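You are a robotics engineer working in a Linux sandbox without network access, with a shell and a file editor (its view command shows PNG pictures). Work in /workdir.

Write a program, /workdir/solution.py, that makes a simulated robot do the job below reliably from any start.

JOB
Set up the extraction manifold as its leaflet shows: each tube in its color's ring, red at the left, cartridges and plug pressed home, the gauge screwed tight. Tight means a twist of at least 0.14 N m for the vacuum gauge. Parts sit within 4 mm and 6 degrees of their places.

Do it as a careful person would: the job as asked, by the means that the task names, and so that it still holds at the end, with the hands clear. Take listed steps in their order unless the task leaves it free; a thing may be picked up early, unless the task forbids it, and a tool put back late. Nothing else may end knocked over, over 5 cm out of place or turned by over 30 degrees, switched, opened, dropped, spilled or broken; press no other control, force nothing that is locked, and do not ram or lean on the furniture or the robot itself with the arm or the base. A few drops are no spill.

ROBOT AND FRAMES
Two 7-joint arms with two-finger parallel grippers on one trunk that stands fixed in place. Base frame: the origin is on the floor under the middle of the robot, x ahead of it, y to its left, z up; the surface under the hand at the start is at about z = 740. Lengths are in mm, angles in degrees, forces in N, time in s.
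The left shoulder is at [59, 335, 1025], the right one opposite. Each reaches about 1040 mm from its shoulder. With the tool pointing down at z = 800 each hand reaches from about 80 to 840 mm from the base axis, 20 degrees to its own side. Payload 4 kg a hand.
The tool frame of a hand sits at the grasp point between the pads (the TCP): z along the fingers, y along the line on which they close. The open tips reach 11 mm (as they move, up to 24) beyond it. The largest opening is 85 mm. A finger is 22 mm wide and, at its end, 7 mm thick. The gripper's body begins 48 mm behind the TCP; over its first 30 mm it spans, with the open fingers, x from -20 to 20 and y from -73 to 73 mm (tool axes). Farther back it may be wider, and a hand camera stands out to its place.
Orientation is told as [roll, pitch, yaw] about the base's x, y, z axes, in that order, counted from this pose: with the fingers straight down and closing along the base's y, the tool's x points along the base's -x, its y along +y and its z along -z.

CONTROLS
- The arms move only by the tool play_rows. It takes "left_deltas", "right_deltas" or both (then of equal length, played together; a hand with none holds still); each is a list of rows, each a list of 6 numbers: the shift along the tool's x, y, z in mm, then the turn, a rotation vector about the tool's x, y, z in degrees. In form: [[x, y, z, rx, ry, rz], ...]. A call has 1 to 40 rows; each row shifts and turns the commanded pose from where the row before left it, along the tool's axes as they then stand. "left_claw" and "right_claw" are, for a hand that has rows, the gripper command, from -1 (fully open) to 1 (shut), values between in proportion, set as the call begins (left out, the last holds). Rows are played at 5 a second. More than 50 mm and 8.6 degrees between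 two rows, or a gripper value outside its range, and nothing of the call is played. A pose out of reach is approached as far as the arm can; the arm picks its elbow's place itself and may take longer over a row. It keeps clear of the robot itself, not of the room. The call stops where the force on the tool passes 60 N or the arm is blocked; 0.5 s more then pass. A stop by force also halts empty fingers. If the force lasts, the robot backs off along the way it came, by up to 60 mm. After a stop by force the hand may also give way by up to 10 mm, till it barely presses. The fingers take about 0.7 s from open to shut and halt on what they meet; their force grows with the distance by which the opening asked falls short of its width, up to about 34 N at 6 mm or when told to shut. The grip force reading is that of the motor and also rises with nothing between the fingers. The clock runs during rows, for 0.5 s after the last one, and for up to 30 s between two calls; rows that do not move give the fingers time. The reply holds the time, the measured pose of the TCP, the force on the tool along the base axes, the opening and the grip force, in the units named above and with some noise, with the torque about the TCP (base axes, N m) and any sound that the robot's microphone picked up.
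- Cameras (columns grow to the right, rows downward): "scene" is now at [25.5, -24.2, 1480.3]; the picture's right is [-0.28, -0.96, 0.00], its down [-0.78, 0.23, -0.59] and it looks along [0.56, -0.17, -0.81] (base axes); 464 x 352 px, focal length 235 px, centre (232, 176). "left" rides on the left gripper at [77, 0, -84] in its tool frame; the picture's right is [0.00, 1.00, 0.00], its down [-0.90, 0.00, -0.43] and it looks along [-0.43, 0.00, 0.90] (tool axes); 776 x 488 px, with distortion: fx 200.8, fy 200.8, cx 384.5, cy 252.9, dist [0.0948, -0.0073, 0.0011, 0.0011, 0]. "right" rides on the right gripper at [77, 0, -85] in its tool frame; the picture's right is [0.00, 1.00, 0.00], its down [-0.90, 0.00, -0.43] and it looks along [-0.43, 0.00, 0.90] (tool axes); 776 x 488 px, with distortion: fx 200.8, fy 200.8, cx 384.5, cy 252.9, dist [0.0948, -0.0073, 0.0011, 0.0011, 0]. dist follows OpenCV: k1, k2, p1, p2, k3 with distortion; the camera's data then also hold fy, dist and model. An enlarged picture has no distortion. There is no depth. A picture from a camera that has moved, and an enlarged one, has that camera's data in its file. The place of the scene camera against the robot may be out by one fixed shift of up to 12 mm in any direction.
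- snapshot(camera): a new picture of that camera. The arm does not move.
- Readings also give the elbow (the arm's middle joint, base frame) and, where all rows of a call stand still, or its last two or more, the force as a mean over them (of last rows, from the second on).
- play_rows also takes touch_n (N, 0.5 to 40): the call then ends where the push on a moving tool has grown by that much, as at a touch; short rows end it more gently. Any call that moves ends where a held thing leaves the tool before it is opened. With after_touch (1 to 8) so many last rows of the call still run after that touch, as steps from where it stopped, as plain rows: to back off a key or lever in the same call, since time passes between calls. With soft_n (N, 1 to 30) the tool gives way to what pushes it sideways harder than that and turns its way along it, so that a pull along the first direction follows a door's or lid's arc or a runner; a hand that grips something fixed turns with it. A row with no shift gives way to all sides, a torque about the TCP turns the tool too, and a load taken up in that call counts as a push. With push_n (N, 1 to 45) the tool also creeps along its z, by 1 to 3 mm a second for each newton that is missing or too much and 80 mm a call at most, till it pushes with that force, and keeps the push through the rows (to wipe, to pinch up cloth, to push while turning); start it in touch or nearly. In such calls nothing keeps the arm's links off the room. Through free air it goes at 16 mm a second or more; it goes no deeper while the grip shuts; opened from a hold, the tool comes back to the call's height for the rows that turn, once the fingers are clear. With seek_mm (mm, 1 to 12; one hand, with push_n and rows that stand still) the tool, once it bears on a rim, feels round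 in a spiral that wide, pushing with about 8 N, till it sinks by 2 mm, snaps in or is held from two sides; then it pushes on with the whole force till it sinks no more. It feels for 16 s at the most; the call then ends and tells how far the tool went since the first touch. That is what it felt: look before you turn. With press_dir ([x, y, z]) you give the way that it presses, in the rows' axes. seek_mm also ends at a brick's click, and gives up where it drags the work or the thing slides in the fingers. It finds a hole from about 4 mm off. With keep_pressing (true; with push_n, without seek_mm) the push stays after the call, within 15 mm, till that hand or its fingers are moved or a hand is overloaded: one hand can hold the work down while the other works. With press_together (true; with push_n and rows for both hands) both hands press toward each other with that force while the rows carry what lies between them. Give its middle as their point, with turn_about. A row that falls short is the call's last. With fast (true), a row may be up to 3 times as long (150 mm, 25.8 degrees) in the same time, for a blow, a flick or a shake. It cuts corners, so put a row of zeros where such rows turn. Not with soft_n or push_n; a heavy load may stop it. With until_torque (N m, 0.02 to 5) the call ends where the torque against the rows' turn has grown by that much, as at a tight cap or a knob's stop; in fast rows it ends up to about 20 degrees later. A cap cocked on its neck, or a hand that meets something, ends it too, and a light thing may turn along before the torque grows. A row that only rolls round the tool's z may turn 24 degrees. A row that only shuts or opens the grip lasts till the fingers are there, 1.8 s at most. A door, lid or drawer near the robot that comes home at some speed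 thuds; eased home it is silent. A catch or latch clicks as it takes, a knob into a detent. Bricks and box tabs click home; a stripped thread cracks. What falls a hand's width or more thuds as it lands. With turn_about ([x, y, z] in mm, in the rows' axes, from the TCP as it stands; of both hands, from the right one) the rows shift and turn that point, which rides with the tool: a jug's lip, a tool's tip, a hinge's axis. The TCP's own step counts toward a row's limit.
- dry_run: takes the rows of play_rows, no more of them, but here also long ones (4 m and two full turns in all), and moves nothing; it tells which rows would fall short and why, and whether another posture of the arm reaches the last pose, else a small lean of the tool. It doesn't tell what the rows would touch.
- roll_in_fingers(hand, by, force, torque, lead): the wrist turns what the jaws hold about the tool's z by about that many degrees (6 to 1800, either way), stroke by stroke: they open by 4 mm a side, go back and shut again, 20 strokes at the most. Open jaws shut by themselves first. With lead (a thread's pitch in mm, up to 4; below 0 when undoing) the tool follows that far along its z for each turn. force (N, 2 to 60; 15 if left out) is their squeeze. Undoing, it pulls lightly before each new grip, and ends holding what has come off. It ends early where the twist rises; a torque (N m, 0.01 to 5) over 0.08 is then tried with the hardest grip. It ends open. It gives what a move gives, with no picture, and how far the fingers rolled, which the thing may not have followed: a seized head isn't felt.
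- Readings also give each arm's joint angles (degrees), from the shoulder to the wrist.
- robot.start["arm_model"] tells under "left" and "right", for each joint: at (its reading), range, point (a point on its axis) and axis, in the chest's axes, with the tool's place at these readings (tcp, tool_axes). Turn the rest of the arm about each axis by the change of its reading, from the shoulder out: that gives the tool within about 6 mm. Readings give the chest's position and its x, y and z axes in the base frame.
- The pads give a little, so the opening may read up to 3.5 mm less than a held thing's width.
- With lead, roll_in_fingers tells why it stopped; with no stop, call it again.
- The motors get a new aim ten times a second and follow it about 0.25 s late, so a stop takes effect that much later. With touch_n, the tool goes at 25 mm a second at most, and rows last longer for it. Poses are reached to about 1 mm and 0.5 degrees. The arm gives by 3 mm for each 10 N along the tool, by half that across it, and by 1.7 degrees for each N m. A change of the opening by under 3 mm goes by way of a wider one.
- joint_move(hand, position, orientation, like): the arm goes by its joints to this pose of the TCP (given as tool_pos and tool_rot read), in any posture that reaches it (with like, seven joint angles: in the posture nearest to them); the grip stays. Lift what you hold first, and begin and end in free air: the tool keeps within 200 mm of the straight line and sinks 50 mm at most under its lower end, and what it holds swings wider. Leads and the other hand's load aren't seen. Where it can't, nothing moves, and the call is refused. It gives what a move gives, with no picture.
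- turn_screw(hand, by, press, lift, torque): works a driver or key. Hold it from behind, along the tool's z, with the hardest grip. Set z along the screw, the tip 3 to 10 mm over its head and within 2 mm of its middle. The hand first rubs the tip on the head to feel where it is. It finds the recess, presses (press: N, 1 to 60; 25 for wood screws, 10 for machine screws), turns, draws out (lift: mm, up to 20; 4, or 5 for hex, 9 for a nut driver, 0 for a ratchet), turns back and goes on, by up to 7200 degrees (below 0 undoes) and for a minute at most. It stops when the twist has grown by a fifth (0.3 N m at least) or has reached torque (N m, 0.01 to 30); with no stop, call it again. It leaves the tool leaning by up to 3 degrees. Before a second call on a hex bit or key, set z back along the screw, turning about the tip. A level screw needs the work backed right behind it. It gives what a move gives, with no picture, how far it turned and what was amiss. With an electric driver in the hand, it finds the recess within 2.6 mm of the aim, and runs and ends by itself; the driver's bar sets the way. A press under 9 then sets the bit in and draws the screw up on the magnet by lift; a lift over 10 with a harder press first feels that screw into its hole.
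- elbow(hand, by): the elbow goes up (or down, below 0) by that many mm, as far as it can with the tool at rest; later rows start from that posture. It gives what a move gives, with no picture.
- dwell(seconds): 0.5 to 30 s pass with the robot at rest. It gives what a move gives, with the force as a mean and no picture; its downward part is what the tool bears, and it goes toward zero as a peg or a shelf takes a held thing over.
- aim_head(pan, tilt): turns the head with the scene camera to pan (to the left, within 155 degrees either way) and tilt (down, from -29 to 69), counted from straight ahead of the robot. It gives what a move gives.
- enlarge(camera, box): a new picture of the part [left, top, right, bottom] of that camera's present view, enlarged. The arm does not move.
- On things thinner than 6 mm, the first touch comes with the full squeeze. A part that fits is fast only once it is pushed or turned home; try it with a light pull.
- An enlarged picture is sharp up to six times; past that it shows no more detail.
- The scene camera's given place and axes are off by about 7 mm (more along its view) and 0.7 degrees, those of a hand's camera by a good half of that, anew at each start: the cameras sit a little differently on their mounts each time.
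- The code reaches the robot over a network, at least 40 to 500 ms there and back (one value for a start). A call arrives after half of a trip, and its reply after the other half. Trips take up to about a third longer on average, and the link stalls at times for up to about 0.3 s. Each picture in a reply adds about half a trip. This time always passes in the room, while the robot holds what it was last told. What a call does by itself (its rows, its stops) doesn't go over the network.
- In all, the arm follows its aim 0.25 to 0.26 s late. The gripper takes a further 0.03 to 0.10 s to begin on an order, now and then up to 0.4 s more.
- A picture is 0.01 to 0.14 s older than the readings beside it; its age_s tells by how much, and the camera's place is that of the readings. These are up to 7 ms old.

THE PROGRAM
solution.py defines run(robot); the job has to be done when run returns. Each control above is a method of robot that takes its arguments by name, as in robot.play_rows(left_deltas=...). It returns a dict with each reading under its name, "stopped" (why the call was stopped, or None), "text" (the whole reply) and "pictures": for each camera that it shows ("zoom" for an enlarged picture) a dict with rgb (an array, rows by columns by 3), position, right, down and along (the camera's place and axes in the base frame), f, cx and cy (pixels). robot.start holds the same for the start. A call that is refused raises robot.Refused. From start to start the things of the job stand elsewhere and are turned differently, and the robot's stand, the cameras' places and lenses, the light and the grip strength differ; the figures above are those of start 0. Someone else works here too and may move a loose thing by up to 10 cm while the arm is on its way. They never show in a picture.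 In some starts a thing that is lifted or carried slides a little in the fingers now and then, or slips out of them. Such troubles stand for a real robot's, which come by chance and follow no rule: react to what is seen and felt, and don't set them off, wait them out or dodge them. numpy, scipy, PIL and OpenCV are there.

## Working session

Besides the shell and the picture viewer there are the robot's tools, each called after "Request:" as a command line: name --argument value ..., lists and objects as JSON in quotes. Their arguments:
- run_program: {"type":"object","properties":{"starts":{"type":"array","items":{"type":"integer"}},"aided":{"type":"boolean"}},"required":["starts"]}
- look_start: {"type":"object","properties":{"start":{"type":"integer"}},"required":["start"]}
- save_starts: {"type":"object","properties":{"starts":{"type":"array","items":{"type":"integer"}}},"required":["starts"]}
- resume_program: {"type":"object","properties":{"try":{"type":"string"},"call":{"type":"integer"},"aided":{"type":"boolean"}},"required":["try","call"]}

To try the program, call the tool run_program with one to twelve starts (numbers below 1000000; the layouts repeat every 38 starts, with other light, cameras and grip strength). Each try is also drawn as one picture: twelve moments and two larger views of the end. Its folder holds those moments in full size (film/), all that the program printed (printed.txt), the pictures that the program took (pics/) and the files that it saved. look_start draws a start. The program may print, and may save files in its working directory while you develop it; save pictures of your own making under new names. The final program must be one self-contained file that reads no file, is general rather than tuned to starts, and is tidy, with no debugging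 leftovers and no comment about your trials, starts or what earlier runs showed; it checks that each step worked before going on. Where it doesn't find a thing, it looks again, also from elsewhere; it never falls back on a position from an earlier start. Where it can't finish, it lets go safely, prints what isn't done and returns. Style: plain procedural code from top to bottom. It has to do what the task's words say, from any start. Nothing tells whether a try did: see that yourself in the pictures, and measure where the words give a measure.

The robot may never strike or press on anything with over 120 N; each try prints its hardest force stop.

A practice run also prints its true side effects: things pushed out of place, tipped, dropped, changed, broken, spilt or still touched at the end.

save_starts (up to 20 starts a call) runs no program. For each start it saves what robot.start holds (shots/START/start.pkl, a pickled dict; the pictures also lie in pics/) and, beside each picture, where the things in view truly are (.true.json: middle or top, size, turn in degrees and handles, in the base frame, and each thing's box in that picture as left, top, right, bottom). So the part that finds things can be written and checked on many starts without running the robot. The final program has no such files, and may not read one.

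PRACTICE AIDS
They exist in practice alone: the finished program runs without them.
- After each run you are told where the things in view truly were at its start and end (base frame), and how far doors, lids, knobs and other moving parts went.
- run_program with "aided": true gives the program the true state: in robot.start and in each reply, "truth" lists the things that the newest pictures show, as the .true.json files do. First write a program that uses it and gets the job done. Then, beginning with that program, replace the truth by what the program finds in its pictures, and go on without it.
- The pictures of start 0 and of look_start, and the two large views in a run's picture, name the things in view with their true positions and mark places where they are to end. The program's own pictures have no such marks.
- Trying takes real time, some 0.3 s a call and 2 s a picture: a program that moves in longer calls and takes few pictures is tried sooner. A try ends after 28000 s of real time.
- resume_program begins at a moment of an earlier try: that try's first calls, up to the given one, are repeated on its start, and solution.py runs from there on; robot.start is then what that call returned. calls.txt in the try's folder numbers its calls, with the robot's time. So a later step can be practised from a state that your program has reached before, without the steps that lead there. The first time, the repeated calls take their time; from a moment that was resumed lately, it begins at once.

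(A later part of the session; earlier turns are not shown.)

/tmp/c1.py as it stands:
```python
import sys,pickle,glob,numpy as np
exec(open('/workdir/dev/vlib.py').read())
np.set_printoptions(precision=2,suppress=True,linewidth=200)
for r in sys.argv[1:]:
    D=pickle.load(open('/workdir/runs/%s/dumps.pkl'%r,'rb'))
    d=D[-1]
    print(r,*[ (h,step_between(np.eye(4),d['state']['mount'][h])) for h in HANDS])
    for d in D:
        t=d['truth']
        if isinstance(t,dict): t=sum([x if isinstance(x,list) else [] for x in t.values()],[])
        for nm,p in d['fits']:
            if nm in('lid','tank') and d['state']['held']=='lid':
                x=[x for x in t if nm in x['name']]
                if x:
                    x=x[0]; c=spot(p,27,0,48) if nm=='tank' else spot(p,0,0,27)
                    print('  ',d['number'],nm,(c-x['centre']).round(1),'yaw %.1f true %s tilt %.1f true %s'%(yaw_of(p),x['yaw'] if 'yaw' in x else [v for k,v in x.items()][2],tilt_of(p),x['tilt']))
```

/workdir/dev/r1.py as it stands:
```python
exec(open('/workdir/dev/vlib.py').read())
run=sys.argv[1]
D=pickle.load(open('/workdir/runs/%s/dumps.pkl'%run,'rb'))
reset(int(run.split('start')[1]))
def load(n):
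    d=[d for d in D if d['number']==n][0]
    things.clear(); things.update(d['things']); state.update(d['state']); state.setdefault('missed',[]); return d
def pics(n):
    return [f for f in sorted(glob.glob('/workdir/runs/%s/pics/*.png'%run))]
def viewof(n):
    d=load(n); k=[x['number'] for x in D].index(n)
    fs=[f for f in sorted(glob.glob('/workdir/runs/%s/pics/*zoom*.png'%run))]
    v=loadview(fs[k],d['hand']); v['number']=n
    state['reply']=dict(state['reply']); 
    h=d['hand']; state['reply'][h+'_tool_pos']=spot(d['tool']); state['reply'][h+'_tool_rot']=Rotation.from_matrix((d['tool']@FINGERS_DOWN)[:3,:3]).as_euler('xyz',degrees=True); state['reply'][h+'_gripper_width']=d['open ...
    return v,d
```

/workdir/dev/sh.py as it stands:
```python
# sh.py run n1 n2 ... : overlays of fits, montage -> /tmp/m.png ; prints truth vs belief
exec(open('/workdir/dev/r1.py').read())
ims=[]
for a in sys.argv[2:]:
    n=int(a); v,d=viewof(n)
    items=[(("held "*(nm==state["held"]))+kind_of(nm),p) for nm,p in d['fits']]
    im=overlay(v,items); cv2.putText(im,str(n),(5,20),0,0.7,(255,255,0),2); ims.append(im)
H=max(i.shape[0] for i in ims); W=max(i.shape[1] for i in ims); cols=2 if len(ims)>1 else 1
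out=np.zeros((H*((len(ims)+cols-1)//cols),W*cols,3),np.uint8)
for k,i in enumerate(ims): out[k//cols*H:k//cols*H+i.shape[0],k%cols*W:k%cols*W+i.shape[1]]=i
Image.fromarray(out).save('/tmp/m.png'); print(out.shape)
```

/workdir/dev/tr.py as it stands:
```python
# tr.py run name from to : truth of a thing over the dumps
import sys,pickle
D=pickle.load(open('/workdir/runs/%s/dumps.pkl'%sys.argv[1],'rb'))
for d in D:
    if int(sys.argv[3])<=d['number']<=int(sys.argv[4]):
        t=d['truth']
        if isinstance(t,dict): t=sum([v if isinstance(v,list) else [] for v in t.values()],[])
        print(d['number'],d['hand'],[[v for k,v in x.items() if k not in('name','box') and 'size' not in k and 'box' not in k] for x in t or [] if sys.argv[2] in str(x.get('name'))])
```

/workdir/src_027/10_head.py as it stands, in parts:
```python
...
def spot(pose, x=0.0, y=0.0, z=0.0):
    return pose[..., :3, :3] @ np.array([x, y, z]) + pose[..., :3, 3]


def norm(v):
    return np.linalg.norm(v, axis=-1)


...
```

Request:
run_program --starts '[45,48,51,54,55,56,57,58,59,60,61,62]' --aided true

```text
start 45: the program ran to its end; ended at 1140 s after 452 calls; force stops 0; side effects: none; picture: runs/027_start45/film.png
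truly, at the start (base frame, mm): glass manifold tank middle [493.0, -244.0, 788.0], turned 114.0 degrees; tube rack middle [666.0, -502.0, 780.0], turned -17.0 degrees; manifold lid middle [697.0, -302.0, 767.0], turned -75.0 degrees; red collection tube middle [643.0, 46.0, 782.0], turned -92.0 degrees; yellow collection tube middle [555.0, 48.0, 782.0], turned -92.0 degrees; green collection tube middle [687.0, 45.0, 782.0], turned -92.0 degrees; blue collection tube middle [599.0, 47.0, 782.0], turned -92.0 degrees; extraction cartridge middle [385.0, -35.0, 749.0], turned -139.0 degrees; extraction cartridge middle [600.0, 0.0, 782.0], turned -92.0 degrees; extraction cartridge middle [644.0, 0.0, 782.0], turned -92.0 degrees; extraction cartridge middle [688.0, -2.0, 782.0], turned -92.0 degrees; vacuum gauge middle [737.0, 43.0, 770.0], turned -92.0 degrees; vent plug middle [755.0, 1.0, 759.0], turned -79.0 degrees; parts holder middle [647.0, 22.0, 756.0], turned -92.0 degrees
truly, at the end (base frame, mm): glass manifold tank middle [492.0, -244.0, 788.0], turned 114.0 degrees; tube rack middle [500.0, -267.0, 794.0], turned 114.0 degrees; manifold lid middle [501.0, -268.0, 844.0], turned -66.0 degrees; red collection tube middle [524.0, -319.0, 795.0], turned -142.0 degrees; yellow collection tube middle [508.0, -284.0, 795.0], turned -112.0 degrees; green collection tube middle [492.0, -250.0, 795.0], turned 158.0 degrees; blue collection tube middle [476.0, -215.0, 795.0], turned -70.0 degrees; extraction cartridge middle [509.0, -285.0, 899.0], turned 154.0 degrees; extraction cartridge middle [525.0, -320.0, 899.0], turned -146.0 degrees; extraction cartridge middle [494.0, -250.0, 899.0], turned -151.0 degrees; extraction cartridge middle [478.0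, -216.0, 900.0], turned -140.0 degrees; vacuum gauge middle [471.0, -135.0, 800.0], turned -169.0 degrees; vent plug middle [424.0, -157.0, 796.0], turned 125.0 degrees; blue t-shirt middle [518.0, 558.0, 784.0], its own corners (two of the hem, then the upper outer ends) [[612.0, 566.0, 744.0], [507.0, 538.0, 742.0], [598.0, 686.0, 752.0], [587.0, 498.0, 741.0]], the middle of its top edge [407.0, 590.0, 744.0], 12% lying open; cover nut middle [625.0, -722.0, 847.0], turned -90.0 degrees; pump head cover middle [625.0, -780.0, 838.0], turned -90.0 degrees
Trying again: the fingers did not get hold of the rack.
The manifold is set up; the gauge is tight at 0.21 N m.

start 48: the program ran to its end; ended at 1059 s after 414 calls; force stops 0; side effects: none; picture: runs/027_start48/film.png
truly, at the start (base frame, mm): glass manifold tank middle [478.0, -106.0, 788.0], turned 161.0 degrees; tube rack middle [725.0, -388.0, 780.0], turned -123.0 degrees; manifold lid middle [711.0, -120.0, 767.0], turned 95.0 degrees; red collection tube middle [657.0, 178.0, 782.0], turned -81.0 degrees; yellow collection tube middle [570.0, 165.0, 782.0], turned -81.0 degrees; green collection tube middle [701.0, 185.0, 782.0], turned -81.0 degrees; blue collection tube middle [614.0, 171.0, 782.0], turned -81.0 degrees; extraction cartridge middle [468.0, 101.0, 749.0], turned -134.0 degrees; extraction cartridge middle [623.0, 126.0, 782.0], turned -81.0 degrees; extraction cartridge middle [667.0, 133.0, 782.0], turned -81.0 degrees; extraction cartridge middle [687.0, 45.0, 749.0], turned -66.0 degrees; vacuum gauge middle [763.0, 171.0, 763.0], turned -70.0 degrees; vent plug middle [787.0, -12.0, 754.0], turned -112.0 degrees; parts holder middle [665.0,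 155.0, 756.0], turned -81.0 degrees
truly, at the end (base frame, mm): glass manifold tank middle [477.0, -106.0, 788.0], turned 161.0 degrees; tube rack middle [503.0, -116.0, 794.0], turned 161.0 degrees; manifold lid middle [503.0, -115.0, 844.0], turned 161.0 degrees; red collection tube middle [556.0, -135.0, 795.0], turned -116.0 degrees; yellow collection tube middle [522.0, -123.0, 795.0], turned -123.0 degrees; green collection tube middle [485.0, -110.0, 795.0], turned -175.0 degrees; blue collection tube middle [450.0, -97.0, 795.0], turned -11.0 degrees; extraction cartridge middle [485.0, -109.0, 899.0], turned 161.0 degrees; extraction cartridge middle [521.0, -122.0, 899.0], turned -41.0 degrees; extraction cartridge middle [449.0, -97.0, 899.0], turned -79.0 degrees; extraction cartridge middle [557.0, -134.0, 899.0], turned -147.0 degrees; vacuum gauge middle [385.0, -46.0, 800.0], turned 26.0 degrees; vent plug middle [368.0, -95.0, 796.0], turned -177.0 degrees; cover nut middle [625.0, -622.0, 847.0], turned -90.0 degrees; pump head cover middle [625.0, -680.0, 838.0], turned -90.0 degrees; rotor spider middle [619.0, -680.0, 833.0], turned -90.0 degrees
The manifold is set up; the gauge is tight at 0.20 N m.

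start 51: the program ran to its end; ended at 1002 s after 473 calls; force stops 0; side effects: none; picture: runs/027_start51/film.png
truly, at the start (base frame, mm): glass manifold tank middle [414.0, -160.0, 788.0], turned 11.0 degrees; tube rack middle [500.0, -289.0, 780.0], turned 3.0 degrees; manifold lid middle [666.0, -134.0, 767.0], turned -92.0 degrees; red collection tube middle [582.0, 129.0, 782.0], turned -87.0 degrees; yellow collection tube middle [494.0, 124.0, 782.0], turned -87.0 degrees; green collection tube middle [626.0, 131.0, 782.0], turned -87.0 degrees; blue collection tube middle [538.0, 126.0, 782.0], turned -87.0 degrees; extraction cartridge middle [515.0, -29.0, 749.0], turned 11.0 degrees; extraction cartridge middle [542.0, 80.0, 782.0], turned -87.0 degrees; extraction cartridge middle [580.0, 58.0, 752.0], turned 112.0 degrees; extraction cartridge middle [691.0, -7.0, 749.0], turned -163.0 degrees; vacuum gauge middle [709.0, 132.0, 758.0], turned 7.0 degrees; parts holder middle [587.0, 105.0, 756.0], turned -87.0 degrees; blue t-shirt middle [468.0, 608.0, 784.0], its own corners (two of the hem, then the upper outer ends) [[562.0, 616.0, 744.0], [457.0, 588.0, 742.0], [548.0, 736.0, 752.0], [537.0, 548.0, 741.0]], the middle of its top edge [357.0, 640.0, 744.0], 12% lying open
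truly, at the end (base frame, mm): glass manifold tank middle [414.0, -160.0, 788.0], turned 11.0 degrees; tube rack middle [387.0, -167.0, 794.0], turned 11.0 degrees; manifold lid middle [389.0, -166.0, 844.0], turned 11.0 degrees; red collection tube middle [330.0, -178.0, 795.0], turned 103.0 degrees; yellow collection tube middle [368.0, -171.0, 795.0], turned -31.0 degrees; green collection tube middle [405.0, -164.0, 795.0], turned -28.0 degrees; blue collection tube middle [443.0, -156.0, 795.0], turned -21.0 degrees; extraction cartridge middle [370.0, -169.0, 899.0], turned -31.0 degrees; extraction cartridge middle [445.0, -155.0, 899.0], turned -62.0 degrees; extraction cartridge middle [407.0, -162.0, 899.0], turned -121.0 degrees; extraction cartridge middle [333.0, -176.0, 899.0], turned -6.0 degrees; vacuum gauge middle [524.0, -166.0, 800.0], turned -112.0 degrees; vent plug middle [515.0, -115.0, 796.0], turned -46.0 degrees; cover nut middle [575.0, -672.0, 847.0], turned -90.0 degrees; pump head cover middle [575.0, -730.0, 838.0], turned -90.0 degrees; blue t-shirt middle [468.0, 608.0, 784.0], its own corners (two of the hem, then the upper outer ends) [[562.0, 616.0, 744.0], [457.0, 588.0, 742.0], [548.0, 736.0, 752.0], [537.0, 548.0, 741.0]], the middle of its top edge [357.0, 640.0, 744.0], 12% lying open
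Trying again: the plug has moved.
Trying again: the plug has moved.
The manifold is set up; the gauge is tight at 0.20 N m.

start 54: the program ran to its end; ended at 897 s after 444 calls; force stops 0; side effects: none; picture: runs/027_start54/film.png
truly, at the start (base frame, mm): glass manifold tank middle [349.0, 5.0, 788.0], turned 60.0 degrees; tube rack middle [475.0, -240.0, 780.0], turned 57.0 degrees; manifold lid middle [671.0, -224.0, 767.0], turned -115.0 degrees; red collection tube middle [605.0, 48.0, 782.0], turned -90.0 degrees; yellow collection tube middle [517.0, 48.0, 782.0], turned -90.0 degrees; green collection tube middle [649.0, 48.0, 782.0], turned -90.0 degrees; blue collection tube middle [561.0, 48.0, 782.0], turned -90.0 degrees; extraction cartridge middle [510.0, -87.0, 749.0], turned -91.0 degrees; extraction cartridge middle [554.0, -76.0, 749.0], turned 71.0 degrees; extraction cartridge middle [607.0, -66.0, 749.0], turned 74.0 degrees; extraction cartridge middle [652.0, -48.0, 749.0], turned 88.0 degrees; vacuum gauge middle [736.0, 91.0, 758.0], turned 147.0 degrees; vent plug middle [745.0, 5.0, 754.0], turned -69.0 degrees; parts holder middle [609.0, 24.0, 756.0], turned -90.0 degrees; manifold leaflet middle [864.0, -200.0, 873.0], turned -90.0 degrees
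truly, at the end (base frame, mm): glass manifold tank middle [349.0, 5.0, 788.0], turned 60.0 degrees; tube rack middle [335.0, -21.0, 794.0], turned 59.0 degrees; manifold lid middle [336.0, -20.0, 844.0], turned -120.0 degrees; red collection tube middle [305.0, -70.0, 795.0], turned 164.0 degrees; yellow collection tube middle [325.0, -38.0, 795.0], turned -75.0 degrees; green collection tube middle [344.0, -5.0, 795.0], turned 14.0 degrees; blue collection tube middle [363.0, 28.0, 795.0], turned -15.0 degrees; extraction cartridge middle [307.0, -69.0, 899.0], turned -123.0 degrees; extraction cartridge middle [364.0, 30.0, 899.0], turned -44.0 degrees; extraction cartridge middle [326.0, -36.0, 899.0], turned 74.0 degrees; extraction cartridge middle [345.0, -3.0, 899.0], turned 58.0 degrees; vacuum gauge middle [425.0, 84.0, 800.0], turned 95.0 degrees; vent plug middle [380.0, 110.0, 796.0], turned 112.0 degrees; cover nut middle [575.0, -722.0, 847.0], turned -90.0 degrees; blue t-shirt middle [468.0, 558.0, 784.0], its own corners (two of the hem, then the upper outer ends) [[562.0, 566.0, 744.0], [457.0, 538.0, 742.0], [548.0, 686.0, 752.0], [537.0, 498.0, 741.0]], the middle of its top edge [357.0, 590.0, 744.0], 12% lying open; pump head cover middle [575.0, -780.0, 838.0], turned -90.0 degrees
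The manifold is set up; the gauge is tight at 0.22 N m.

start 55: the program ran to its end; ended at 985 s after 462 calls; force stops 0; side effects: none; picture: runs/027_start55/film.png
truly, at the start (base frame, mm): glass manifold tank middle [468.0, -109.0, 788.0], turned -14.0 degrees; tube rack middle [466.0, -305.0, 780.0], turned 2.0 degrees; manifold lid middle [670.0, -114.0, 767.0], turned 92.0 degrees; red collection tube middle [605.0, 98.0, 782.0], turned -90.0 degrees; yellow collection tube middle [517.0, 98.0, 782.0], turned -90.0 degrees; green collection tube middle [649.0, 98.0, 782.0], turned -90.0 degrees; blue collection tube middle [561.0, 98.0, 782.0], turned -90.0 degrees; extraction cartridge middle [399.0, 16.0, 749.0], turned 111.0 degrees; extraction cartridge middle [563.0, 52.0, 782.0], turned -90.0 degrees; extraction cartridge middle [568.0, 0.0, 749.0], turned 152.0 degrees; extraction cartridge middle [656.0, 25.0, 752.0], turned -67.0 degrees; vacuum gauge middle [747.0, 101.0, 760.0], turned 89.0 degrees; vent plug middle [733.0, -1.0, 754.0], turned -67.0 degrees; parts holder middle [609.0, 74.0, 756.0], turned -90.0 degrees; manifold leaflet middle [874.0, -120.0, 873.0], turned -90.0 degrees
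truly, at the end (base frame, mm): glass manifold tank middle [468.0, -109.0, 788.0], turned -15.0 degrees; tube rack middle [441.0, -103.0, 794.0], turned -15.0 degrees; manifold lid middle [442.0, -104.0, 844.0], turned 165.0 degrees; red collection tube middle [387.0, -88.0, 795.0], turned -104.0 degrees; yellow collection tube middle [423.0, -98.0, 795.0], turned -59.0 degrees; green collection tube middle [459.0, -107.0, 795.0], turned -150.0 degrees; blue collection tube middle [496.0, -117.0, 795.0], turned -30.0 degrees; extraction cartridge middle [387.0, -89.0, 899.0], turned 0.0 degrees; extraction cartridge middle [497.0, -118.0, 899.0], turned -89.0 degrees; extraction cartridge middle [424.0, -99.0, 899.0], turned -75.0 degrees; extraction cartridge middle [460.0, -108.0, 899.0], turned 10.0 degrees; vacuum gauge middle [565.0, -162.0, 800.0], turned -109.0 degrees; vent plug middle [578.0, -111.0, 796.0], turned -157.0 degrees; cover nut middle [575.0, -672.0, 847.0], turned -90.0 degrees; pump head cover middle [575.0, -730.0, 838.0], turned -90.0 degrees; blue t-shirt middle [468.0, 608.0, 784.0], its own corners (two of the hem, then the upper outer ends) [[562.0, 616.0, 744.0], [457.0, 588.0, 742.0], [548.0, 736.0, 752.0], [537.0, 548.0, 741.0]], the middle of its top edge [357.0, 640.0, 744.0], 12% lying open
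The manifold is set up; the gauge is tight at 0.20 N m.

start 56: the program ran to its end; ended at 1017 s after 467 calls; force stops 0; side effects: none; picture: runs/027_start56/film.png
truly, at the start (base frame, mm): glass manifold tank middle [480.0, -166.0, 788.0], turned 90.0 degrees; tube rack middle [659.0, -388.0, 780.0], turned 70.0 degrees; manifold lid middle [637.0, -119.0, 767.0], turned -99.0 degrees; red collection tube middle [595.0, 163.0, 782.0], turned -95.0 degrees; yellow collection tube middle [508.0, 171.0, 782.0], turned -95.0 degrees; green collection tube middle [639.0, 159.0, 782.0], turned -95.0 degrees; blue collection tube middle [552.0, 167.0, 782.0], turned -95.0 degrees; extraction cartridge middle [433.0, 39.0, 749.0], turned -142.0 degrees; extraction cartridge middle [549.0, 120.0, 782.0], turned -95.0 degrees; extraction cartridge middle [643.0, 37.0, 749.0], turned 161.0 degrees; extraction cartridge middle [743.0, -31.0, 749.0], turned 43.0 degrees; vacuum gauge middle [689.0, 154.0, 770.0], turned -95.0 degrees; vent plug middle [761.0, 53.0, 754.0], turned 174.0 degrees; parts holder middle [597.0, 139.0, 756.0], turned -95.0 degrees
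truly, at the end (base frame, mm): glass manifold tank middle [480.0, -166.0, 788.0], turned 90.0 degrees; tube rack middle [478.0, -192.0, 794.0], turned 90.0 degrees; manifold lid middle [479.0, -193.0, 844.0], turned -90.0 degrees; red collection tube middle [478.0, -249.0, 795.0], turned 159.0 degrees; yellow collection tube middle [478.0, -211.0, 795.0], turned -173.0 degrees; green collection tube middle [477.0, -173.0, 795.0], turned -141.0 degrees; blue collection tube middle [478.0, -135.0, 795.0], turned -80.0 degrees; extraction cartridge middle [479.0, -212.0, 899.0], turned -164.0 degrees; extraction cartridge middle [479.0, -137.0, 899.0], turned -94.0 degrees; extraction cartridge middle [479.0, -175.0, 899.0], turned 108.0 degrees; extraction cartridge middle [480.0, -250.0, 899.0], turned 152.0 degrees; vacuum gauge middle [506.0, -59.0, 800.0], turned -151.0 degrees; cover nut middle [625.0, -622.0, 847.0], turned -90.0 degrees; pump head cover middle [625.0, -680.0, 838.0], turned -90.0 degrees; rotor spider middle [619.0, -680.0, 833.0], turned -90.0 degrees; cover nut middle [625.0, -738.0, 847.0], turned -90.0 degrees
Trying again: the yellow tube does not go in.
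The manifold is set up; the gauge is tight at 0.21 N m.

start 57: the program ran to its end; ended at 1188 s after 495 calls; force stops 0; side effects: none; picture: runs/027_start57/film.png
truly, at the start (base frame, mm): glass manifold tank middle [453.0, -250.0, 788.0], turned -145.0 degrees; tube rack middle [494.0, -514.0, 780.0], turned 98.0 degrees; manifold lid middle [646.0, -274.0, 767.0], turned -84.0 degrees; red collection tube middle [605.0, -2.0, 782.0], turned -90.0 degrees; yellow collection tube middle [517.0, -2.0, 782.0], turned -90.0 degrees; green collection tube middle [649.0, -2.0, 782.0], turned -90.0 degrees; blue collection tube middle [561.0, -2.0, 782.0], turned -90.0 degrees; extraction cartridge middle [422.0, -13.0, 749.0], turned 97.0 degrees; extraction cartridge middle [563.0, -49.0, 782.0], turned -90.0 degrees; extraction cartridge middle [607.0, -48.0, 782.0], turned -90.0 degrees; extraction cartridge middle [661.0, -83.0, 752.0], turned -56.0 degrees; vacuum gauge middle [735.0, 30.0, 758.0], turned -54.0 degrees; vent plug middle [740.0, -33.0, 754.0], turned -157.0 degrees; parts holder middle [609.0, -26.0, 756.0], turned -90.0 degrees; manifold leaflet middle [830.0, -341.0, 873.0], turned -94.0 degrees
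truly, at the end (base frame, mm): glass manifold tank middle [453.0, -250.0, 788.0], turned -145.0 degrees; tube rack middle [476.0, -234.0, 794.0], turned -145.0 degrees; manifold lid middle [531.0, -111.0, 774.0], turned -158.0 degrees; red collection tube middle [523.0, -203.0, 795.0], turned 143.0 degrees; yellow collection tube middle [492.0, -224.0, 795.0], turned -100.0 degrees; green collection tube middle [461.0, -244.0, 795.0], turned -146.0 degrees; blue collection tube middle [430.0, -267.0, 795.0], turned -146.0 degrees; extraction cartridge middle [484.0, -148.0, 826.0], turned 133.0 degrees; extraction cartridge middle [518.0, -132.0, 827.0], turned -107.0 degrees; extraction cartridge middle [590.0, -106.0, 826.0], turned -100.0 degrees; extraction cartridge middle [439.0, 93.0, 749.0], turned 1.0 degrees; vacuum gauge middle [735.0, 30.0, 758.0], turned -54.0 degrees; vent plug middle [740.0, -33.0, 754.0], turned -157.0 degrees; blue t-shirt middle [468.0, 507.0, 784.0], its own corners (two of the hem, then the upper outer ends) [[562.0, 516.0, 744.0], [458.0, 488.0, 742.0], [549.0, 636.0, 752.0], [537.0, 447.0, 741.0]], the middle of its top edge [357.0, 540.0, 744.0], 12% lying open; cover nut middle [575.0, -772.0, 847.0], turned -90.0 degrees; pump head cover middle [575.0, -830.0, 838.0], turned -90.0 degrees
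Trying again: the cartridge 4 does not go in.
Trying again: the lid is not where it was.
Trying again: the lid is not in sight.
Trying again: the lid is not in sight.
Trying again: the lid is not in sight.
Trying again: the lid is not in sight.
Trying again: the lid is not in sight.
Trying again: the lid is not in sight.
Trying again: the lid is not in sight.
Trying again: the lid is not in sight.
Trying again: the lid is not in sight.
Trying again: the lid is not in sight.
Trying again: the lid is not in sight.
Trying again: the lid is not in sight.
Not done: the lid in its place, the cartridge 1 in its place, the cartridge 2 in its place, the cartridge 3 in its place, the cartridge 4 in its place, the plug in its place, the gauge in its place, the gauge screwed tight.

start 58: the program ran to its end; ended at 1101 s after 461 calls; force stops 0; side effects: none; picture: runs/027_start58/film.png
truly, at the start (base frame, mm): glass manifold tank middle [475.0, -212.0, 788.0], turned 91.0 degrees; tube rack middle [513.0, -459.0, 780.0], turned -180.0 degrees; manifold lid middle [629.0, -227.0, 767.0], turned -114.0 degrees; red collection tube middle [578.0, 62.0, 782.0], turned -88.0 degrees; yellow collection tube middle [490.0, 58.0, 782.0], turned -88.0 degrees; green collection tube middle [622.0, 64.0, 782.0], turned -88.0 degrees; blue collection tube middle [534.0, 60.0, 782.0], turned -88.0 degrees; extraction cartridge middle [494.0, 12.0, 782.0], turned -88.0 degrees; extraction cartridge middle [538.0, 14.0, 782.0], turned -88.0 degrees; extraction cartridge middle [582.0, 16.0, 782.0], turned -88.0 degrees; extraction cartridge middle [655.0, -45.0, 749.0], turned -102.0 degrees; vacuum gauge middle [774.0, 78.0, 758.0], turned -100.0 degrees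; vent plug middle [737.0, -86.0, 754.0], turned 74.0 degrees; parts holder middle [583.0, 38.0, 756.0], turned -88.0 degrees; manifold leaflet middle [869.0, -274.0, 873.0], turned -90.0 degrees
truly, at the end (base frame, mm): glass manifold tank middle [475.0, -211.0, 788.0], turned 91.0 degrees; tube rack middle [473.0, -239.0, 794.0], turned 91.0 degrees; manifold lid middle [475.0, -239.0, 844.0], turned -89.0 degrees; red collection tube middle [474.0, -295.0, 795.0], turned -115.0 degrees; yellow collection tube middle [474.0, -258.0, 795.0], turned -86.0 degrees; green collection tube middle [473.0, -221.0, 795.0], turned -59.0 degrees; blue collection tube middle [471.0, -182.0, 795.0], turned -103.0 degrees; extraction cartridge middle [476.0, -296.0, 899.0], turned -126.0 degrees; extraction cartridge middle [474.0, -182.0, 899.0], turned -87.0 degrees; extraction cartridge middle [476.0, -258.0, 899.0], turned -80.0 degrees; extraction cartridge middle [475.0, -220.0, 899.0], turned -177.0 degrees; vacuum gauge middle [499.0, -103.0, 800.0], turned 175.0 degrees; vent plug middle [447.0, -104.0, 796.0], turned 74.0 degrees; cover nut middle [575.0, -722.0, 847.0], turned -90.0 degrees; blue t-shirt middle [468.0, 558.0, 784.0], its own corners (two of the hem, then the upper outer ends) [[562.0, 566.0, 744.0], [457.0, 538.0, 742.0], [548.0, 686.0, 752.0], [537.0, 498.0, 741.0]], the middle of its top edge [357.0, 590.0, 744.0], 12% lying open; pump head cover middle [575.0, -780.0, 838.0], turned -90.0 degrees
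Trying again: the rack is not where it was.
Trying again: the rack has slid in the fingers.
The manifold is set up; the gauge is tight at 0.19 N m.

start 59: the program ran to its end; ended at 978 s after 419 calls; force stops 0; side effects: none; picture: runs/027_start59/film.png
truly, at the start (base frame, mm): glass manifold tank middle [494.0, -211.0, 788.0], turned -85.0 degrees; tube rack middle [670.0, -433.0, 780.0], turned 86.0 degrees; manifold lid middle [674.0, -168.0, 767.0], turned -131.0 degrees; red collection tube middle [655.0, 98.0, 782.0], turned -90.0 degrees; yellow collection tube middle [567.0, 98.0, 782.0], turned -90.0 degrees; green collection tube middle [699.0, 98.0, 782.0], turned -90.0 degrees; blue collection tube middle [611.0, 98.0, 782.0], turned -90.0 degrees; extraction cartridge middle [439.0, 17.0, 749.0], turned 98.0 degrees; extraction cartridge middle [613.0, 52.0, 782.0], turned -90.0 degrees; extraction cartridge middle [657.0, 52.0, 782.0], turned -90.0 degrees; extraction cartridge middle [663.0, -32.0, 749.0], turned 94.0 degrees; vacuum gauge middle [760.0, 157.0, 758.0], turned -119.0 degrees; vent plug middle [760.0, 82.0, 759.0], turned 69.0 degrees; parts holder middle [659.0, 74.0, 756.0], turned -90.0 degrees
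truly, at the end (base frame, mm): glass manifold tank middle [493.0, -212.0, 788.0], turned -86.0 degrees; tube rack middle [490.0, -187.0, 794.0], turned -86.0 degrees; manifold lid middle [490.0, -185.0, 844.0], turned -85.0 degrees; red collection tube middle [486.0, -131.0, 795.0], turned -86.0 degrees; yellow collection tube middle [489.0, -168.0, 795.0], turned -131.0 degrees; green collection tube middle [491.0, -207.0, 795.0], turned -131.0 degrees; blue collection tube middle [495.0, -244.0, 795.0], turned -85.0 degrees; extraction cartridge middle [495.0, -242.0, 899.0], turned -179.0 degrees; extraction cartridge middle [492.0, -204.0, 899.0], turned -79.0 degrees; extraction cartridge middle [486.0, -129.0, 900.0], turned -63.0 degrees; extraction cartridge middle [489.0, -167.0, 900.0], turned 19.0 degrees; vacuum gauge middle [476.0, -320.0, 800.0], turned -47.0 degrees; vent plug middle [528.0, -316.0, 796.0], turned 89.0 degrees; cover nut middle [625.0, -672.0, 847.0], turned -90.0 degrees; blue t-shirt middle [518.0, 608.0, 784.0], its own corners (two of the hem, then the upper outer ends) [[612.0, 616.0, 744.0], [507.0, 588.0, 742.0], [598.0, 736.0, 752.0], [587.0, 548.0, 741.0]], the middle of its top edge [407.0, 640.0, 744.0], 12% lying open; pump head cover middle [625.0, -730.0, 838.0], turned -90.0 degrees
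The manifold is set up; the gauge is tight at 0.19 N m.

start 60: the program ran to its end; ended at 1067 s after 453 calls; force stops 0; side effects: none; picture: runs/027_start60/film.png
truly, at the start (base frame, mm): glass manifold tank middle [471.0, -206.0, 788.0], turned 10.0 degrees; tube rack middle [614.0, -528.0, 780.0], turned -43.0 degrees; manifold lid middle [712.0, -293.0, 767.0], turned 107.0 degrees; red collection tube middle [625.0, 23.0, 782.0], turned -84.0 degrees; yellow collection tube middle [538.0, 14.0, 782.0], turned -84.0 degrees; green collection tube middle [669.0, 27.0, 782.0], turned -84.0 degrees; blue collection tube middle [582.0, 18.0, 782.0], turned -84.0 degrees; extraction cartridge middle [488.0, -103.0, 749.0], turned -95.0 degrees; extraction cartridge middle [588.0, -28.0, 782.0], turned -84.0 degrees; extraction cartridge middle [678.0, -124.0, 749.0], turned 21.0 degrees; extraction cartridge middle [691.0, -32.0, 753.0], turned -35.0 degrees; vacuum gauge middle [719.0, 33.0, 770.0], turned -84.0 degrees; vent plug middle [741.0, -164.0, 754.0], turned 174.0 degrees; parts holder middle [632.0, -1.0, 756.0], turned -84.0 degrees
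truly, at the end (base frame, mm): glass manifold tank middle [472.0, -206.0, 788.0], turned 10.0 degrees; tube rack middle [443.0, -214.0, 794.0], turned 10.0 degrees; manifold lid middle [444.0, -212.0, 844.0], turned -170.0 degrees; red collection tube middle [386.0, -223.0, 795.0], turned 106.0 degrees; yellow collection tube middle [423.0, -217.0, 795.0], turned -119.0 degrees; green collection tube middle [461.0, -210.0, 795.0], turned -120.0 degrees; blue collection tube middle [500.0, -204.0, 795.0], turned -149.0 degrees; extraction cartridge middle [463.0, -209.0, 899.0], turned 156.0 degrees; extraction cartridge middle [500.0, -202.0, 899.0], turned -86.0 degrees; extraction cartridge middle [388.0, -221.0, 899.0], turned -22.0 degrees; extraction cartridge middle [425.0, -215.0, 899.0], turned -141.0 degrees; vacuum gauge middle [581.0, -214.0, 800.0], turned 95.0 degrees; vent plug middle [573.0, -163.0, 796.0], turned -131.0 degrees; blue t-shirt middle [518.0, 508.0, 784.0], its own corners (two of the hem, then the upper outer ends) [[612.0, 516.0, 744.0], [507.0, 488.0, 742.0], [598.0, 636.0, 752.0], [587.0, 448.0, 741.0]], the middle of its top edge [407.0, 540.0, 744.0], 12% lying open; cover nut middle [625.0, -772.0, 847.0], turned -90.0 degrees; pump head cover middle [625.0, -830.0, 838.0], turned -90.0 degrees
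Trying again: the cartridge 3 is not where it was.
The manifold is set up; the gauge is tight at 0.21 N m.

start 61: the program ran to its end; ended at 985 s after 414 calls; force stops 0; side effects: none; picture: runs/027_start61/film.png
truly, at the start (base frame, mm): glass manifold tank middle [486.0, -150.0, 788.0], turned -110.0 degrees; tube rack middle [664.0, -425.0, 780.0], turned -174.0 degrees; manifold lid middle [654.0, -166.0, 767.0], turned -86.0 degrees; red collection tube middle [536.0, 105.0, 782.0], turned -96.0 degrees; yellow collection tube middle [448.0, 114.0, 782.0], turned -96.0 degrees; green collection tube middle [580.0, 100.0, 782.0], turned -96.0 degrees; blue collection tube middle [492.0, 109.0, 782.0], turned -96.0 degrees; extraction cartridge middle [396.0, 64.0, 749.0], turned 177.0 degrees; extraction cartridge middle [489.0, 63.0, 782.0], turned -96.0 degrees; extraction cartridge middle [533.0, 59.0, 782.0], turned -96.0 degrees; extraction cartridge middle [634.0, -26.0, 749.0], turned -106.0 degrees; vacuum gauge middle [754.0, 104.0, 758.0], turned -139.0 degrees; vent plug middle [741.0, -63.0, 754.0], turned 107.0 degrees; parts holder middle [537.0, 80.0, 756.0], turned -96.0 degrees
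truly, at the end (base frame, mm): glass manifold tank middle [486.0, -150.0, 788.0], turned -110.0 degrees; tube rack middle [495.0, -126.0, 794.0], turned -110.0 degrees; manifold lid middle [496.0, -125.0, 844.0], turned -110.0 degrees; red collection tube middle [515.0, -73.0, 795.0], turned -161.0 degrees; yellow collection tube middle [502.0, -108.0, 795.0], turned -71.0 degrees; green collection tube middle [488.0, -144.0, 795.0], turned -147.0 degrees; blue collection tube middle [476.0, -180.0, 795.0], turned -117.0 degrees; extraction cartridge middle [476.0, -178.0, 899.0], turned -6.0 degrees; extraction cartridge middle [489.0, -143.0, 899.0], turned -95.0 degrees; extraction cartridge middle [516.0, -71.0, 899.0], turned -123.0 degrees; extraction cartridge middle [503.0, -107.0, 899.0], turned -36.0 degrees; vacuum gauge middle [424.0, -242.0, 800.0], turned -48.0 degrees; vent plug middle [473.0, -260.0, 796.0], turned 147.0 degrees; cover nut middle [575.0, -672.0, 847.0], turned -90.0 degrees; pump head cover middle [575.0, -730.0, 838.0], turned -90.0 degrees; blue t-shirt middle [468.0, 608.0, 784.0], its own corners (two of the hem, then the upper outer ends) [[562.0, 616.0, 744.0], [457.0, 588.0, 742.0], [548.0, 736.0, 752.0], [537.0, 548.0, 741.0]], the middle of its top edge [357.0, 640.0, 744.0], 12% lying open
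The manifold is set up; the gauge is tight at 0.20 N m.

start 62: the program ran to its end; ended at 923 s after 425 calls; force stops 0; side effects: none; picture: runs/027_start62/film.png
truly, at the start (base frame, mm): glass manifold tank middle [415.0, -292.0, 788.0], turned -4.0 degrees; tube rack middle [626.0, -496.0, 780.0], turned 38.0 degrees; manifold lid middle [687.0, -285.0, 767.0], turned 72.0 degrees; red collection tube middle [566.0, 19.0, 782.0], turned -99.0 degrees; yellow collection tube middle [480.0, 33.0, 782.0], turned -99.0 degrees; green collection tube middle [610.0, 12.0, 782.0], turned -99.0 degrees; blue collection tube middle [523.0, 26.0, 782.0], turned -99.0 degrees; extraction cartridge middle [474.0, -13.0, 782.0], turned -99.0 degrees; extraction cartridge middle [518.0, -21.0, 782.0], turned -99.0 degrees; extraction cartridge middle [516.0, -163.0, 749.0], turned -89.0 degrees; extraction cartridge middle [674.0, -37.0, 753.0], turned -119.0 degrees; vacuum gauge middle [746.0, 5.0, 758.0], turned 122.0 degrees; vent plug middle [747.0, -134.0, 754.0], turned -90.0 degrees; parts holder middle [567.0, -5.0, 756.0], turned -99.0 degrees; cover nut middle [575.0, -772.0, 847.0], turned -90.0 degrees
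truly, at the end (base frame, mm): glass manifold tank middle [416.0, -292.0, 788.0], turned -4.0 degrees; tube rack middle [388.0, -290.0, 794.0], turned -4.0 degrees; manifold lid middle [388.0, -291.0, 844.0], turned -4.0 degrees; red collection tube middle [331.0, -287.0, 795.0], turned -72.0 degrees; yellow collection tube middle [369.0, -289.0, 795.0], turned -87.0 degrees; green collection tube middle [407.0, -291.0, 795.0], turned -72.0 degrees; blue collection tube middle [445.0, -294.0, 795.0], turned -177.0 degrees; extraction cartridge middle [331.0, -287.0, 899.0], turned -108.0 degrees; extraction cartridge middle [445.0, -295.0, 899.0], turned -106.0 degrees; extraction cartridge middle [369.0, -290.0, 899.0], turned -163.0 degrees; extraction cartridge middle [407.0, -293.0, 899.0], turned 171.0 degrees; vacuum gauge middle [520.0, -326.0, 800.0], turned -147.0 degrees; vent plug middle [524.0, -274.0, 796.0], turned 159.0 degrees; blue t-shirt middle [468.0, 508.0, 784.0], its own corners (two of the hem, then the upper outer ends) [[562.0, 516.0, 744.0], [457.0, 488.0, 742.0], [548.0, 636.0, 752.0], [537.0, 448.0, 741.0]], the middle of its top edge [357.0, 540.0, 744.0], 12% lying open; cover nut middle [575.0, -772.0, 847.0], turned -90.0 degrees; pump head cover middle [575.0, -830.0, 838.0], turned -90.0 degrees
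The manifold is set up; the gauge is tight at 0.23 N m.
```

```bash
cd /workdir; grep -n -e SETBACK -e PICK runs/027_start57/log.txt | cut -c1-150 | sed -n 6,16p; n=$(grep "does not go in" runs/027_start57/log.txt | head -1 | sed 's/^\[\([0-9]*\).*/\1/'); echo $n; awk -v a=$((n-36)) -v b=$((n+12)) '/^\[/{n=substr($1,2)+0} n>=a&&n<=b' runs/027_start57/log.txt | grep -v route | cut -c1-170; python dev/tr.py 027_start57 lid $((n-30)) $((n+12)); python dev/tr.py 027_start57 cartr $((n-30)) $((n+12))
```

```text
127:[132 277] PICK lid right cost 0.8 w 26.0 tilt 0 part [ 645.9 -274.3  739.6] pitch 0
142:[155 319] PICK cartridge 1 right cost 2.4 w 15.6 tilt 40 part [605.4 -48.8 744.1] pitch -40
158:[178 370] PICK cartridge 3 right cost 2.5 w 15.6 tilt 42 part [560.7 -48.8 744.3] pitch -40
174:[202 418] PICK cartridge 2 right cost 3.9 w 15.6 tilt 29 part [384.3 -16.8 748.1] pitch -60
190:[225 481] PICK cartridge 4 left cost 6.9 w 15.6 tilt 22 part [691.4 -61.9 752.6] pitch -70
209:[256 558] SETBACK the cartridge 4 does not go in
217:[261 566] SETBACK the lid is not where it was
278:[281 619] SETBACK the lid is not in sight
340:[299 668] SETBACK the lid is not in sight
403:[317 716] SETBACK the lid is not in sight
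469:[335 763] SETBACK the lid is not in sight
256
[220 472]   ! [] stopped in row 12 (right hand): the force on the tool changed by as much as was asked; the commanded pose now 
[220 472] lowered 7.0 off [-0.5  0.9] [ 1.   0.7 -1.1] True
[221 476]   ! ['heard: snap'] 
[221 476] pressed -0.5 [-0.8 -0.2  7.1] False
[225 481] PICK cartridge 4 left cost 6.9 w 15.6 tilt 22 part [691.4 -61.9 752.6] pitch -70
[230 500] track cartridge 4 [[1.59, 1.0]] [ 1.   0.2 -0. ] 230
[232 506] at cartridge 4 [ 0.5  0.8 -0.4 -0.2 -0.1  0.1] [-0.7 -1.1  0.5] opening 27.6
[233 506] grip 15.2 32.8 [ 0.3  0.4 -0.3]
[234 509] put cost 2.6
[240 525] side view 0.79 [ 463.4 -370.2 1039.5] tilt 58
[242 525] held held cartridge [[1.39, 0.88], [0.92, 0.51]] [51  8 20 30 52 51 44 27 20 12] 4 [ 0.4  0.6 -0.  -0.2 -1.3  0.2] 241
[242 525] track lid [[0.0, 0.01], [0.97, 0.46]] [-2.  -2.9 -0. ] 241
[245 534]   ! [] stopped in row 13 (left hand): the force on the tool changed by as much as was asked; the commanded pose now l
[245 534] lowered 9.7 off [-0.5 -0.5] [ 0.4 -0.3  2.1] True
[246 538]   ! [] stopped in row 15 (left hand): the force on the tool changed by as much as was asked; the commanded pose now l
[246 538] pressed 9.5 [-0.6  0.1  1.7] True
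[247 546]   ! [] stopped in row 10 (left hand): it sank and bears again, or is held from two sides; the commanded pose is now t
[247 546] sought -2.6 [-2.4 -6.6] [ 0.7 -0.7  1.8]
[255 554] weight -0.12
[256 558] SETBACK the cartridge 4 does not go in
[256 558] put cost 2.1
[259 566] side view 0.79 [ 461.7 -373.3 1039.7] tilt 58
[261 566] held held cartridge [[1.32, 0.91], [0.72, 0.5]] [44 11 22 30 36 43 25 27 23 21] 0 [-0.4 -0.1  0.1  0.1  1.9 -0.1] 260
[261 566] track lid [[0.0, 0.01], [0.16, 0.46]] [-0.2 -0.7 -0. ] 260
[261 566] SETBACK the lid is not where it was
[262 573]   ! ['heard: thud, thud'] 
230 left [[[475.0, -236.0, 844.0], -145.0, 0, [817.0, 871.0]]]
241 right [[[475.0, -236.0, 844.0], -145.0, 0, [817.0, 871.0]]]
242 left [[[475.0, -236.0, 844.0], -145.0, 0, [817.0, 871.0]]]
260 right [[[515.0, -210.0, 945.0], -145.0, 5, [911.0, 980.0]]]
261 left [[[515.0, -210.0, 945.0], -145.0, 4, [912.0, 979.0]]]
265 right [[[531.0, -111.0, 774.0], -158.0, 17, [737.0, 811.0]]]
268 right [[[531.0, -111.0, 774.0], -158.0, 17, [737.0, 811.0]]]
230 left [[[428.0, -269.0, 899.0], 148.0, 1, [861.0, 936.0]], [[459.0, -247.0, 899.0], -91.0, 0, [861.0, 936.0]], [[521.0, -204.0, 899.0], -85.0, 0, [861.0, 936.0]], [[661.0, -83.0, 752.0], -56.0, 92, [738.0, 766.0]]]
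241 right [[[428.0, -269.0, 899.0], 148.0, 1, [861.0, 936.0]], [[459.0, -247.0, 899.0], -91.0, 0, [861.0, 936.0]], [[521.0, -204.0, 899.0], -85.0, 0, [861.0, 936.0]], [[533.0, -211.0, 1009.0], 33.0, 2, [971.0, 1047.0]]]
242 left [[[428.0, -269.0, 899.0], 148.0, 1, [861.0, 936.0]], [[459.0, -247.0, 899.0], -91.0, 0, [861.0, 936.0]], [[521.0, -204.0, 899.0], -85.0, 0, [861.0, 936.0]], [[533.0, -211.0, 1009.0], 33.0, 2, [971.0, 1047.0]]]
260 right [[[472.0, -244.0, 1003.0], 148.0, 5, [964.0, 1041.0]], [[502.0, -223.0, 1001.0], -91.0, 4, [962.0, 1039.0]], [[565.0, -178.0, 997.0], -85.0, 5, [958.0, 1035.0]], [[530.0, -214.0, 1008.0], 34.0, 1, [971.0, 1046.0]]]
261 left [[[473.0, -244.0, 1002.0], 148.0, 4, [964.0, 1041.0]], [[503.0, -222.0, 1001.0], -91.0, 4, [962.0, 1039.0]], [[566.0, -178.0, 997.0], -85.0, 4, [959.0, 1036.0]], [[530.0, -214.0, 1008.0], 34.0, 1, [971.0, 1046.0]]]
265 right [[[484.0, -148.0, 826.0], 133.0, 18, [786.0, 866.0]], [[518.0, -132.0, 827.0], -107.0, 15, [787.0, 867.0]], [[590.0, -106.0, 826.0], -100.0, 18, [786.0, 866.0]], [[383.0, 490.0, 1050.0], 96.0, 66, [1023.0, 1078.0]]]
268 right [[[484.0, -148.0, 826.0], 133.0, 18, [786.0, 866.0]], [[518.0, -132.0, 827.0], -107.0, 15, [787.0, 867.0]], [[590.0, -106.0, 826.0], -100.0, 18, [786.0, 866.0]], [[383.0, 490.0, 1051.0], 96.0, 66, [1023.0, 1078.0]]]
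```

```bash
cd /workdir; python dev/sh.py 027_start57 241 242 260 261; grep "track lid" runs/027_start57/log.txt | cut -c1-120; python /tmp/c1.py 027_start57 | head -1
```

```text
(974, 1552, 3)
[138 287] track lid [[1.02, 0.92]] [0.3 0.7 0. ] 138
[170 351] track lid [[0.89, 0.82], [0.94, 1.0]] [ 0.5 -1.8  0.1] 169
[194 399] track lid [[0.96, 0.8], [0.99, 0.62]] [-0.6  0.2 -0. ] 193
[217 463] track lid [[0.66, 0.54], [0.95, 0.66]] [ 0.6  0.4 -0.1] 216
[242 525] track lid [[0.0, 0.01], [0.97, 0.46]] [-2.  -2.9 -0. ] 241
[261 566] track lid [[0.0, 0.01], [0.16, 0.46]] [-0.2 -0.7 -0. ] 260
027_start57 ('left', array([ 2.13, -3.15,  4.18, -0.03, -0.09, -0.11])) ('right', array([ 3.19, -3.79, -0.99,  0.57, -0.45,  0.58]))
```

View /tmp/m.png

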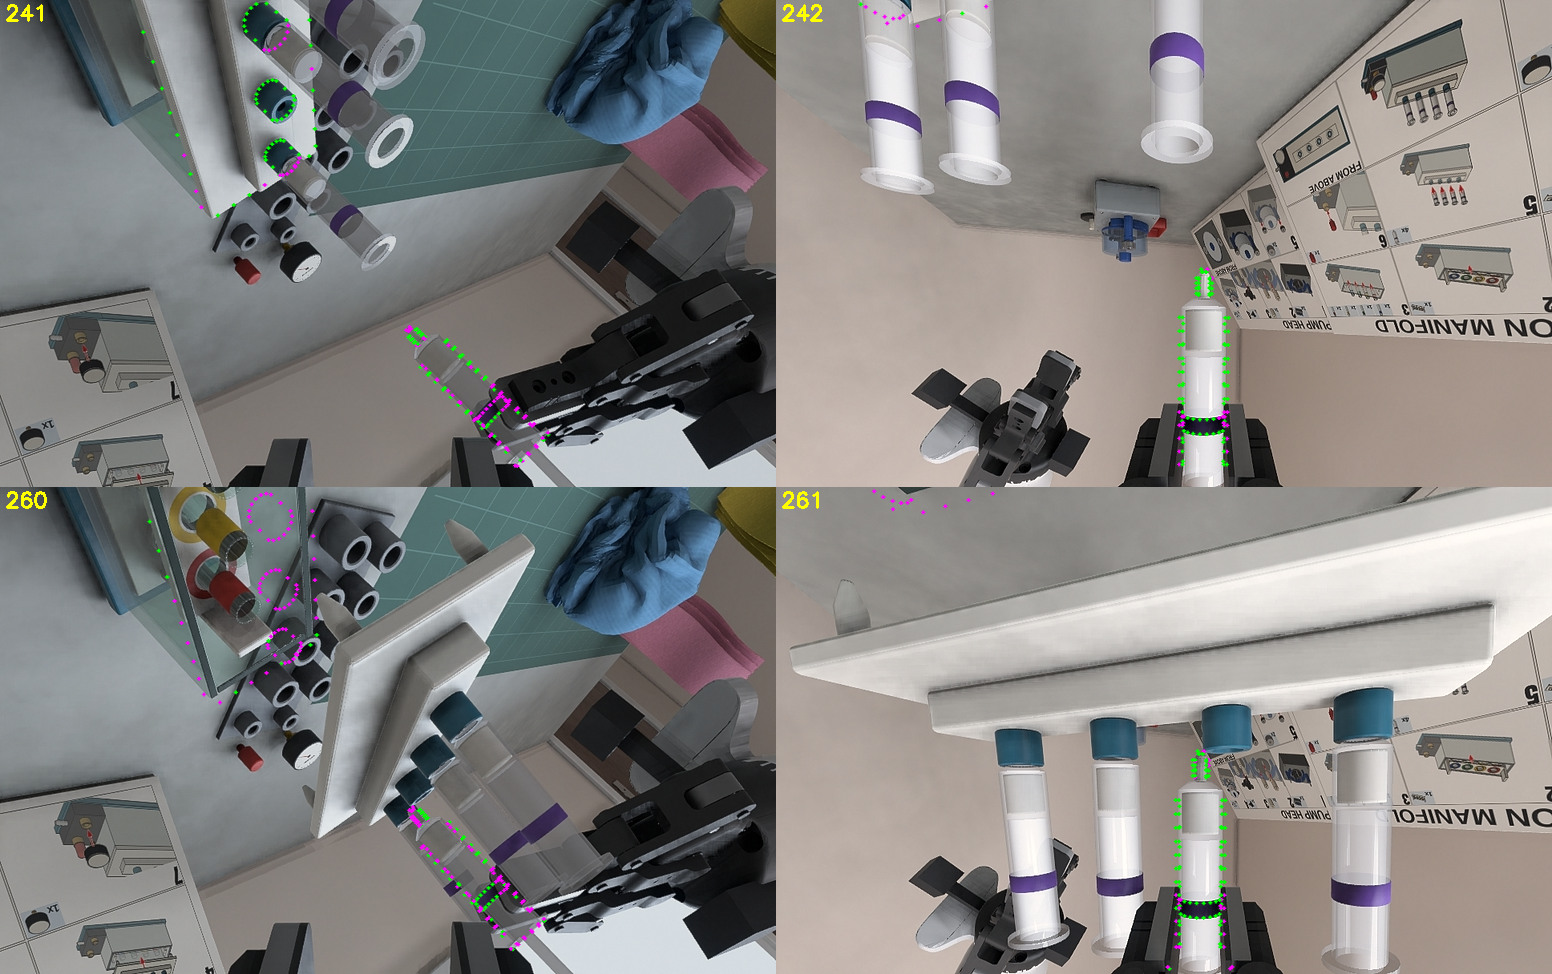

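```bash
cd /workdir; cat > dev/le.py <<'EOF'
# le.py RUN.. : errors of base tracking (lid, tank, rack) against the truth, before and after each look
import sys,glob,pickle,numpy as np
exec(open('/workdir/dev/vlib.py').read())
np.set_printoptions(precision=1,suppress=True,linewidth=200)
OFF={'lid':(0,0,27),'tank':(27,0,48),'rack':(0,0,40)}
R={}
for run in sys.argv[1:]:
  for r in sorted(glob.glob('/workdir/runs/%s_*'%run)):
    D=pickle.load(open(r+'/dumps.pkl','rb')); last=None
    for d in D:
        t=d['truth']
        if t is None or not d['state']['held']: continue
        if isinstance(t,dict): t=sum([x if isinstance(x,list) else [] for x in t.values()],[])
        for nm,p in d['fits']:
            if nm not in OFF or nm==d['state']['held'] or (last is not None and np.allclose(last,p)): continue
            x=[x for x in t if {'lid':'manifold lid','tank':'tank','rack':'tube rack'}[nm] in x['name']]
            if not x: continue
            last=p; c=np.array(x[0]['centre'])
            e0=spot(d['things'][nm],*OFF[nm])-c; e1=spot(p,*OFF[nm])-c
            if norm(e0)>8: continue
            R.setdefault(nm,[]).append((*e0,*e1))
            if norm(e1[:2])>2.2: print(r[-11:],d['number'],nm,e0,e1)
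for nm,v in R.items():
    v=np.array(v); print(nm,len(v),'mean',v.mean(0))
    for a in (0,.3,.5,.7,1):
        e=norm((1-a)*v[:,:2]+a*v[:,3:5]); print('  ',a,'rms %.2f p90 %.2f max %.2f'%(np.sqrt((e**2).mean()),np.percentile(e,90),e.max()))
EOF
python dev/le.py 023 025 027
```

```text
023_start46 193 lid [ 0.8 -0.8  0.3] [-0.9 -2.2  0.3]
023_start46 322 tank [-0.6 -1.4  0.2] [-0.8 -2.1  0.1]
023_start47 221 lid [-0.7 -1.9  0.2] [-0.8 -2.8  0.2]
023_start47 246 lid [-0.8 -2.8  0.2] [-0.4 -2.6  0.2]
023_start47 274 lid [-0.4 -2.6  0.2] [-0.2 -2.7  0.2]
023_start53 286 lid [ 0.7 -2.   0.8] [-1.5 -2.5  0.8]
025_start40 174 tank [ 0.8 -1.2  0.3] [ 0.3 -2.3  0.6]
025_start40 443 tank [ 1.4 -0.6  0.7] [ 2.  -2.3  0.5]
025_start50 285 lid [-0.4 -0.8  0.2] [ 0.6 -2.8  0.1]
027_start48 192 lid [ 0.1 -2.2  0.3] [-1.2 -2.3  0.3]
027_start48 217 lid [-1.2 -2.3  0.3] [-0.3 -2.7  0.3]
027_start51 219 lid [ 0.4 -1.5  0.6] [ 1.6 -1.6  0.6]
027_start51 246 lid [ 0.6 -1.6  0.6] [-1.9 -1.3  0.6]
027_start54 32 tank [-0.6 -0.4  0. ] [-0.9 -2.   0.3]
027_start54 128 rack [ 0.  -0.7  0.7] [ 0.2 -2.3  0.8]
027_start54 264 lid [-0.3 -1.4  0.7] [ 0.2 -3.   0.7]
027_start55 196 lid [-0.8  0.   0.3] [-1.9 -1.4  0.4]
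027_start57 169 lid [-0.9 -1.   0.5] [-0.4 -2.7  0.7]
027_start57 241 lid [-0.4 -1.1  0.5] [-2.4 -4.   0.5]
tank 109 mean [-0.1 -0.5  0.3 -0.1 -0.6  0.4]
   0 rms 0.98 p90 1.43 max 2.31
   0.3 rms 0.96 p90 1.37 max 2.17
   0.5 rms 0.98 p90 1.39 max 2.22
   0.7 rms 1.03 p90 1.50 max 2.55
   1 rms 1.14 p90 1.68 max 3.06
rack 110 mean [-0.  -0.3  0.5 -0.1 -0.5  0.6]
   0 rms 0.89 p90 1.28 max 2.07
   0.3 rms 0.83 p90 1.19 max 1.99
   0.5 rms 0.84 p90 1.18 max 1.98
   0.7 rms 0.88 p90 1.31 max 1.98
   1 rms 0.99 p90 1.57 max 2.33
lid 112 mean [-0.1 -0.4  0.5 -0.2 -0.8  0.5]
   0 rms 1.16 p90 1.83 max 3.44
   0.3 rms 1.12 p90 1.73 max 2.84
   0.5 rms 1.16 p90 1.84 max 2.95
   0.7 rms 1.24 p90 1.85 max 3.65
   1 rms 1.44 p90 2.34 max 4.70
```

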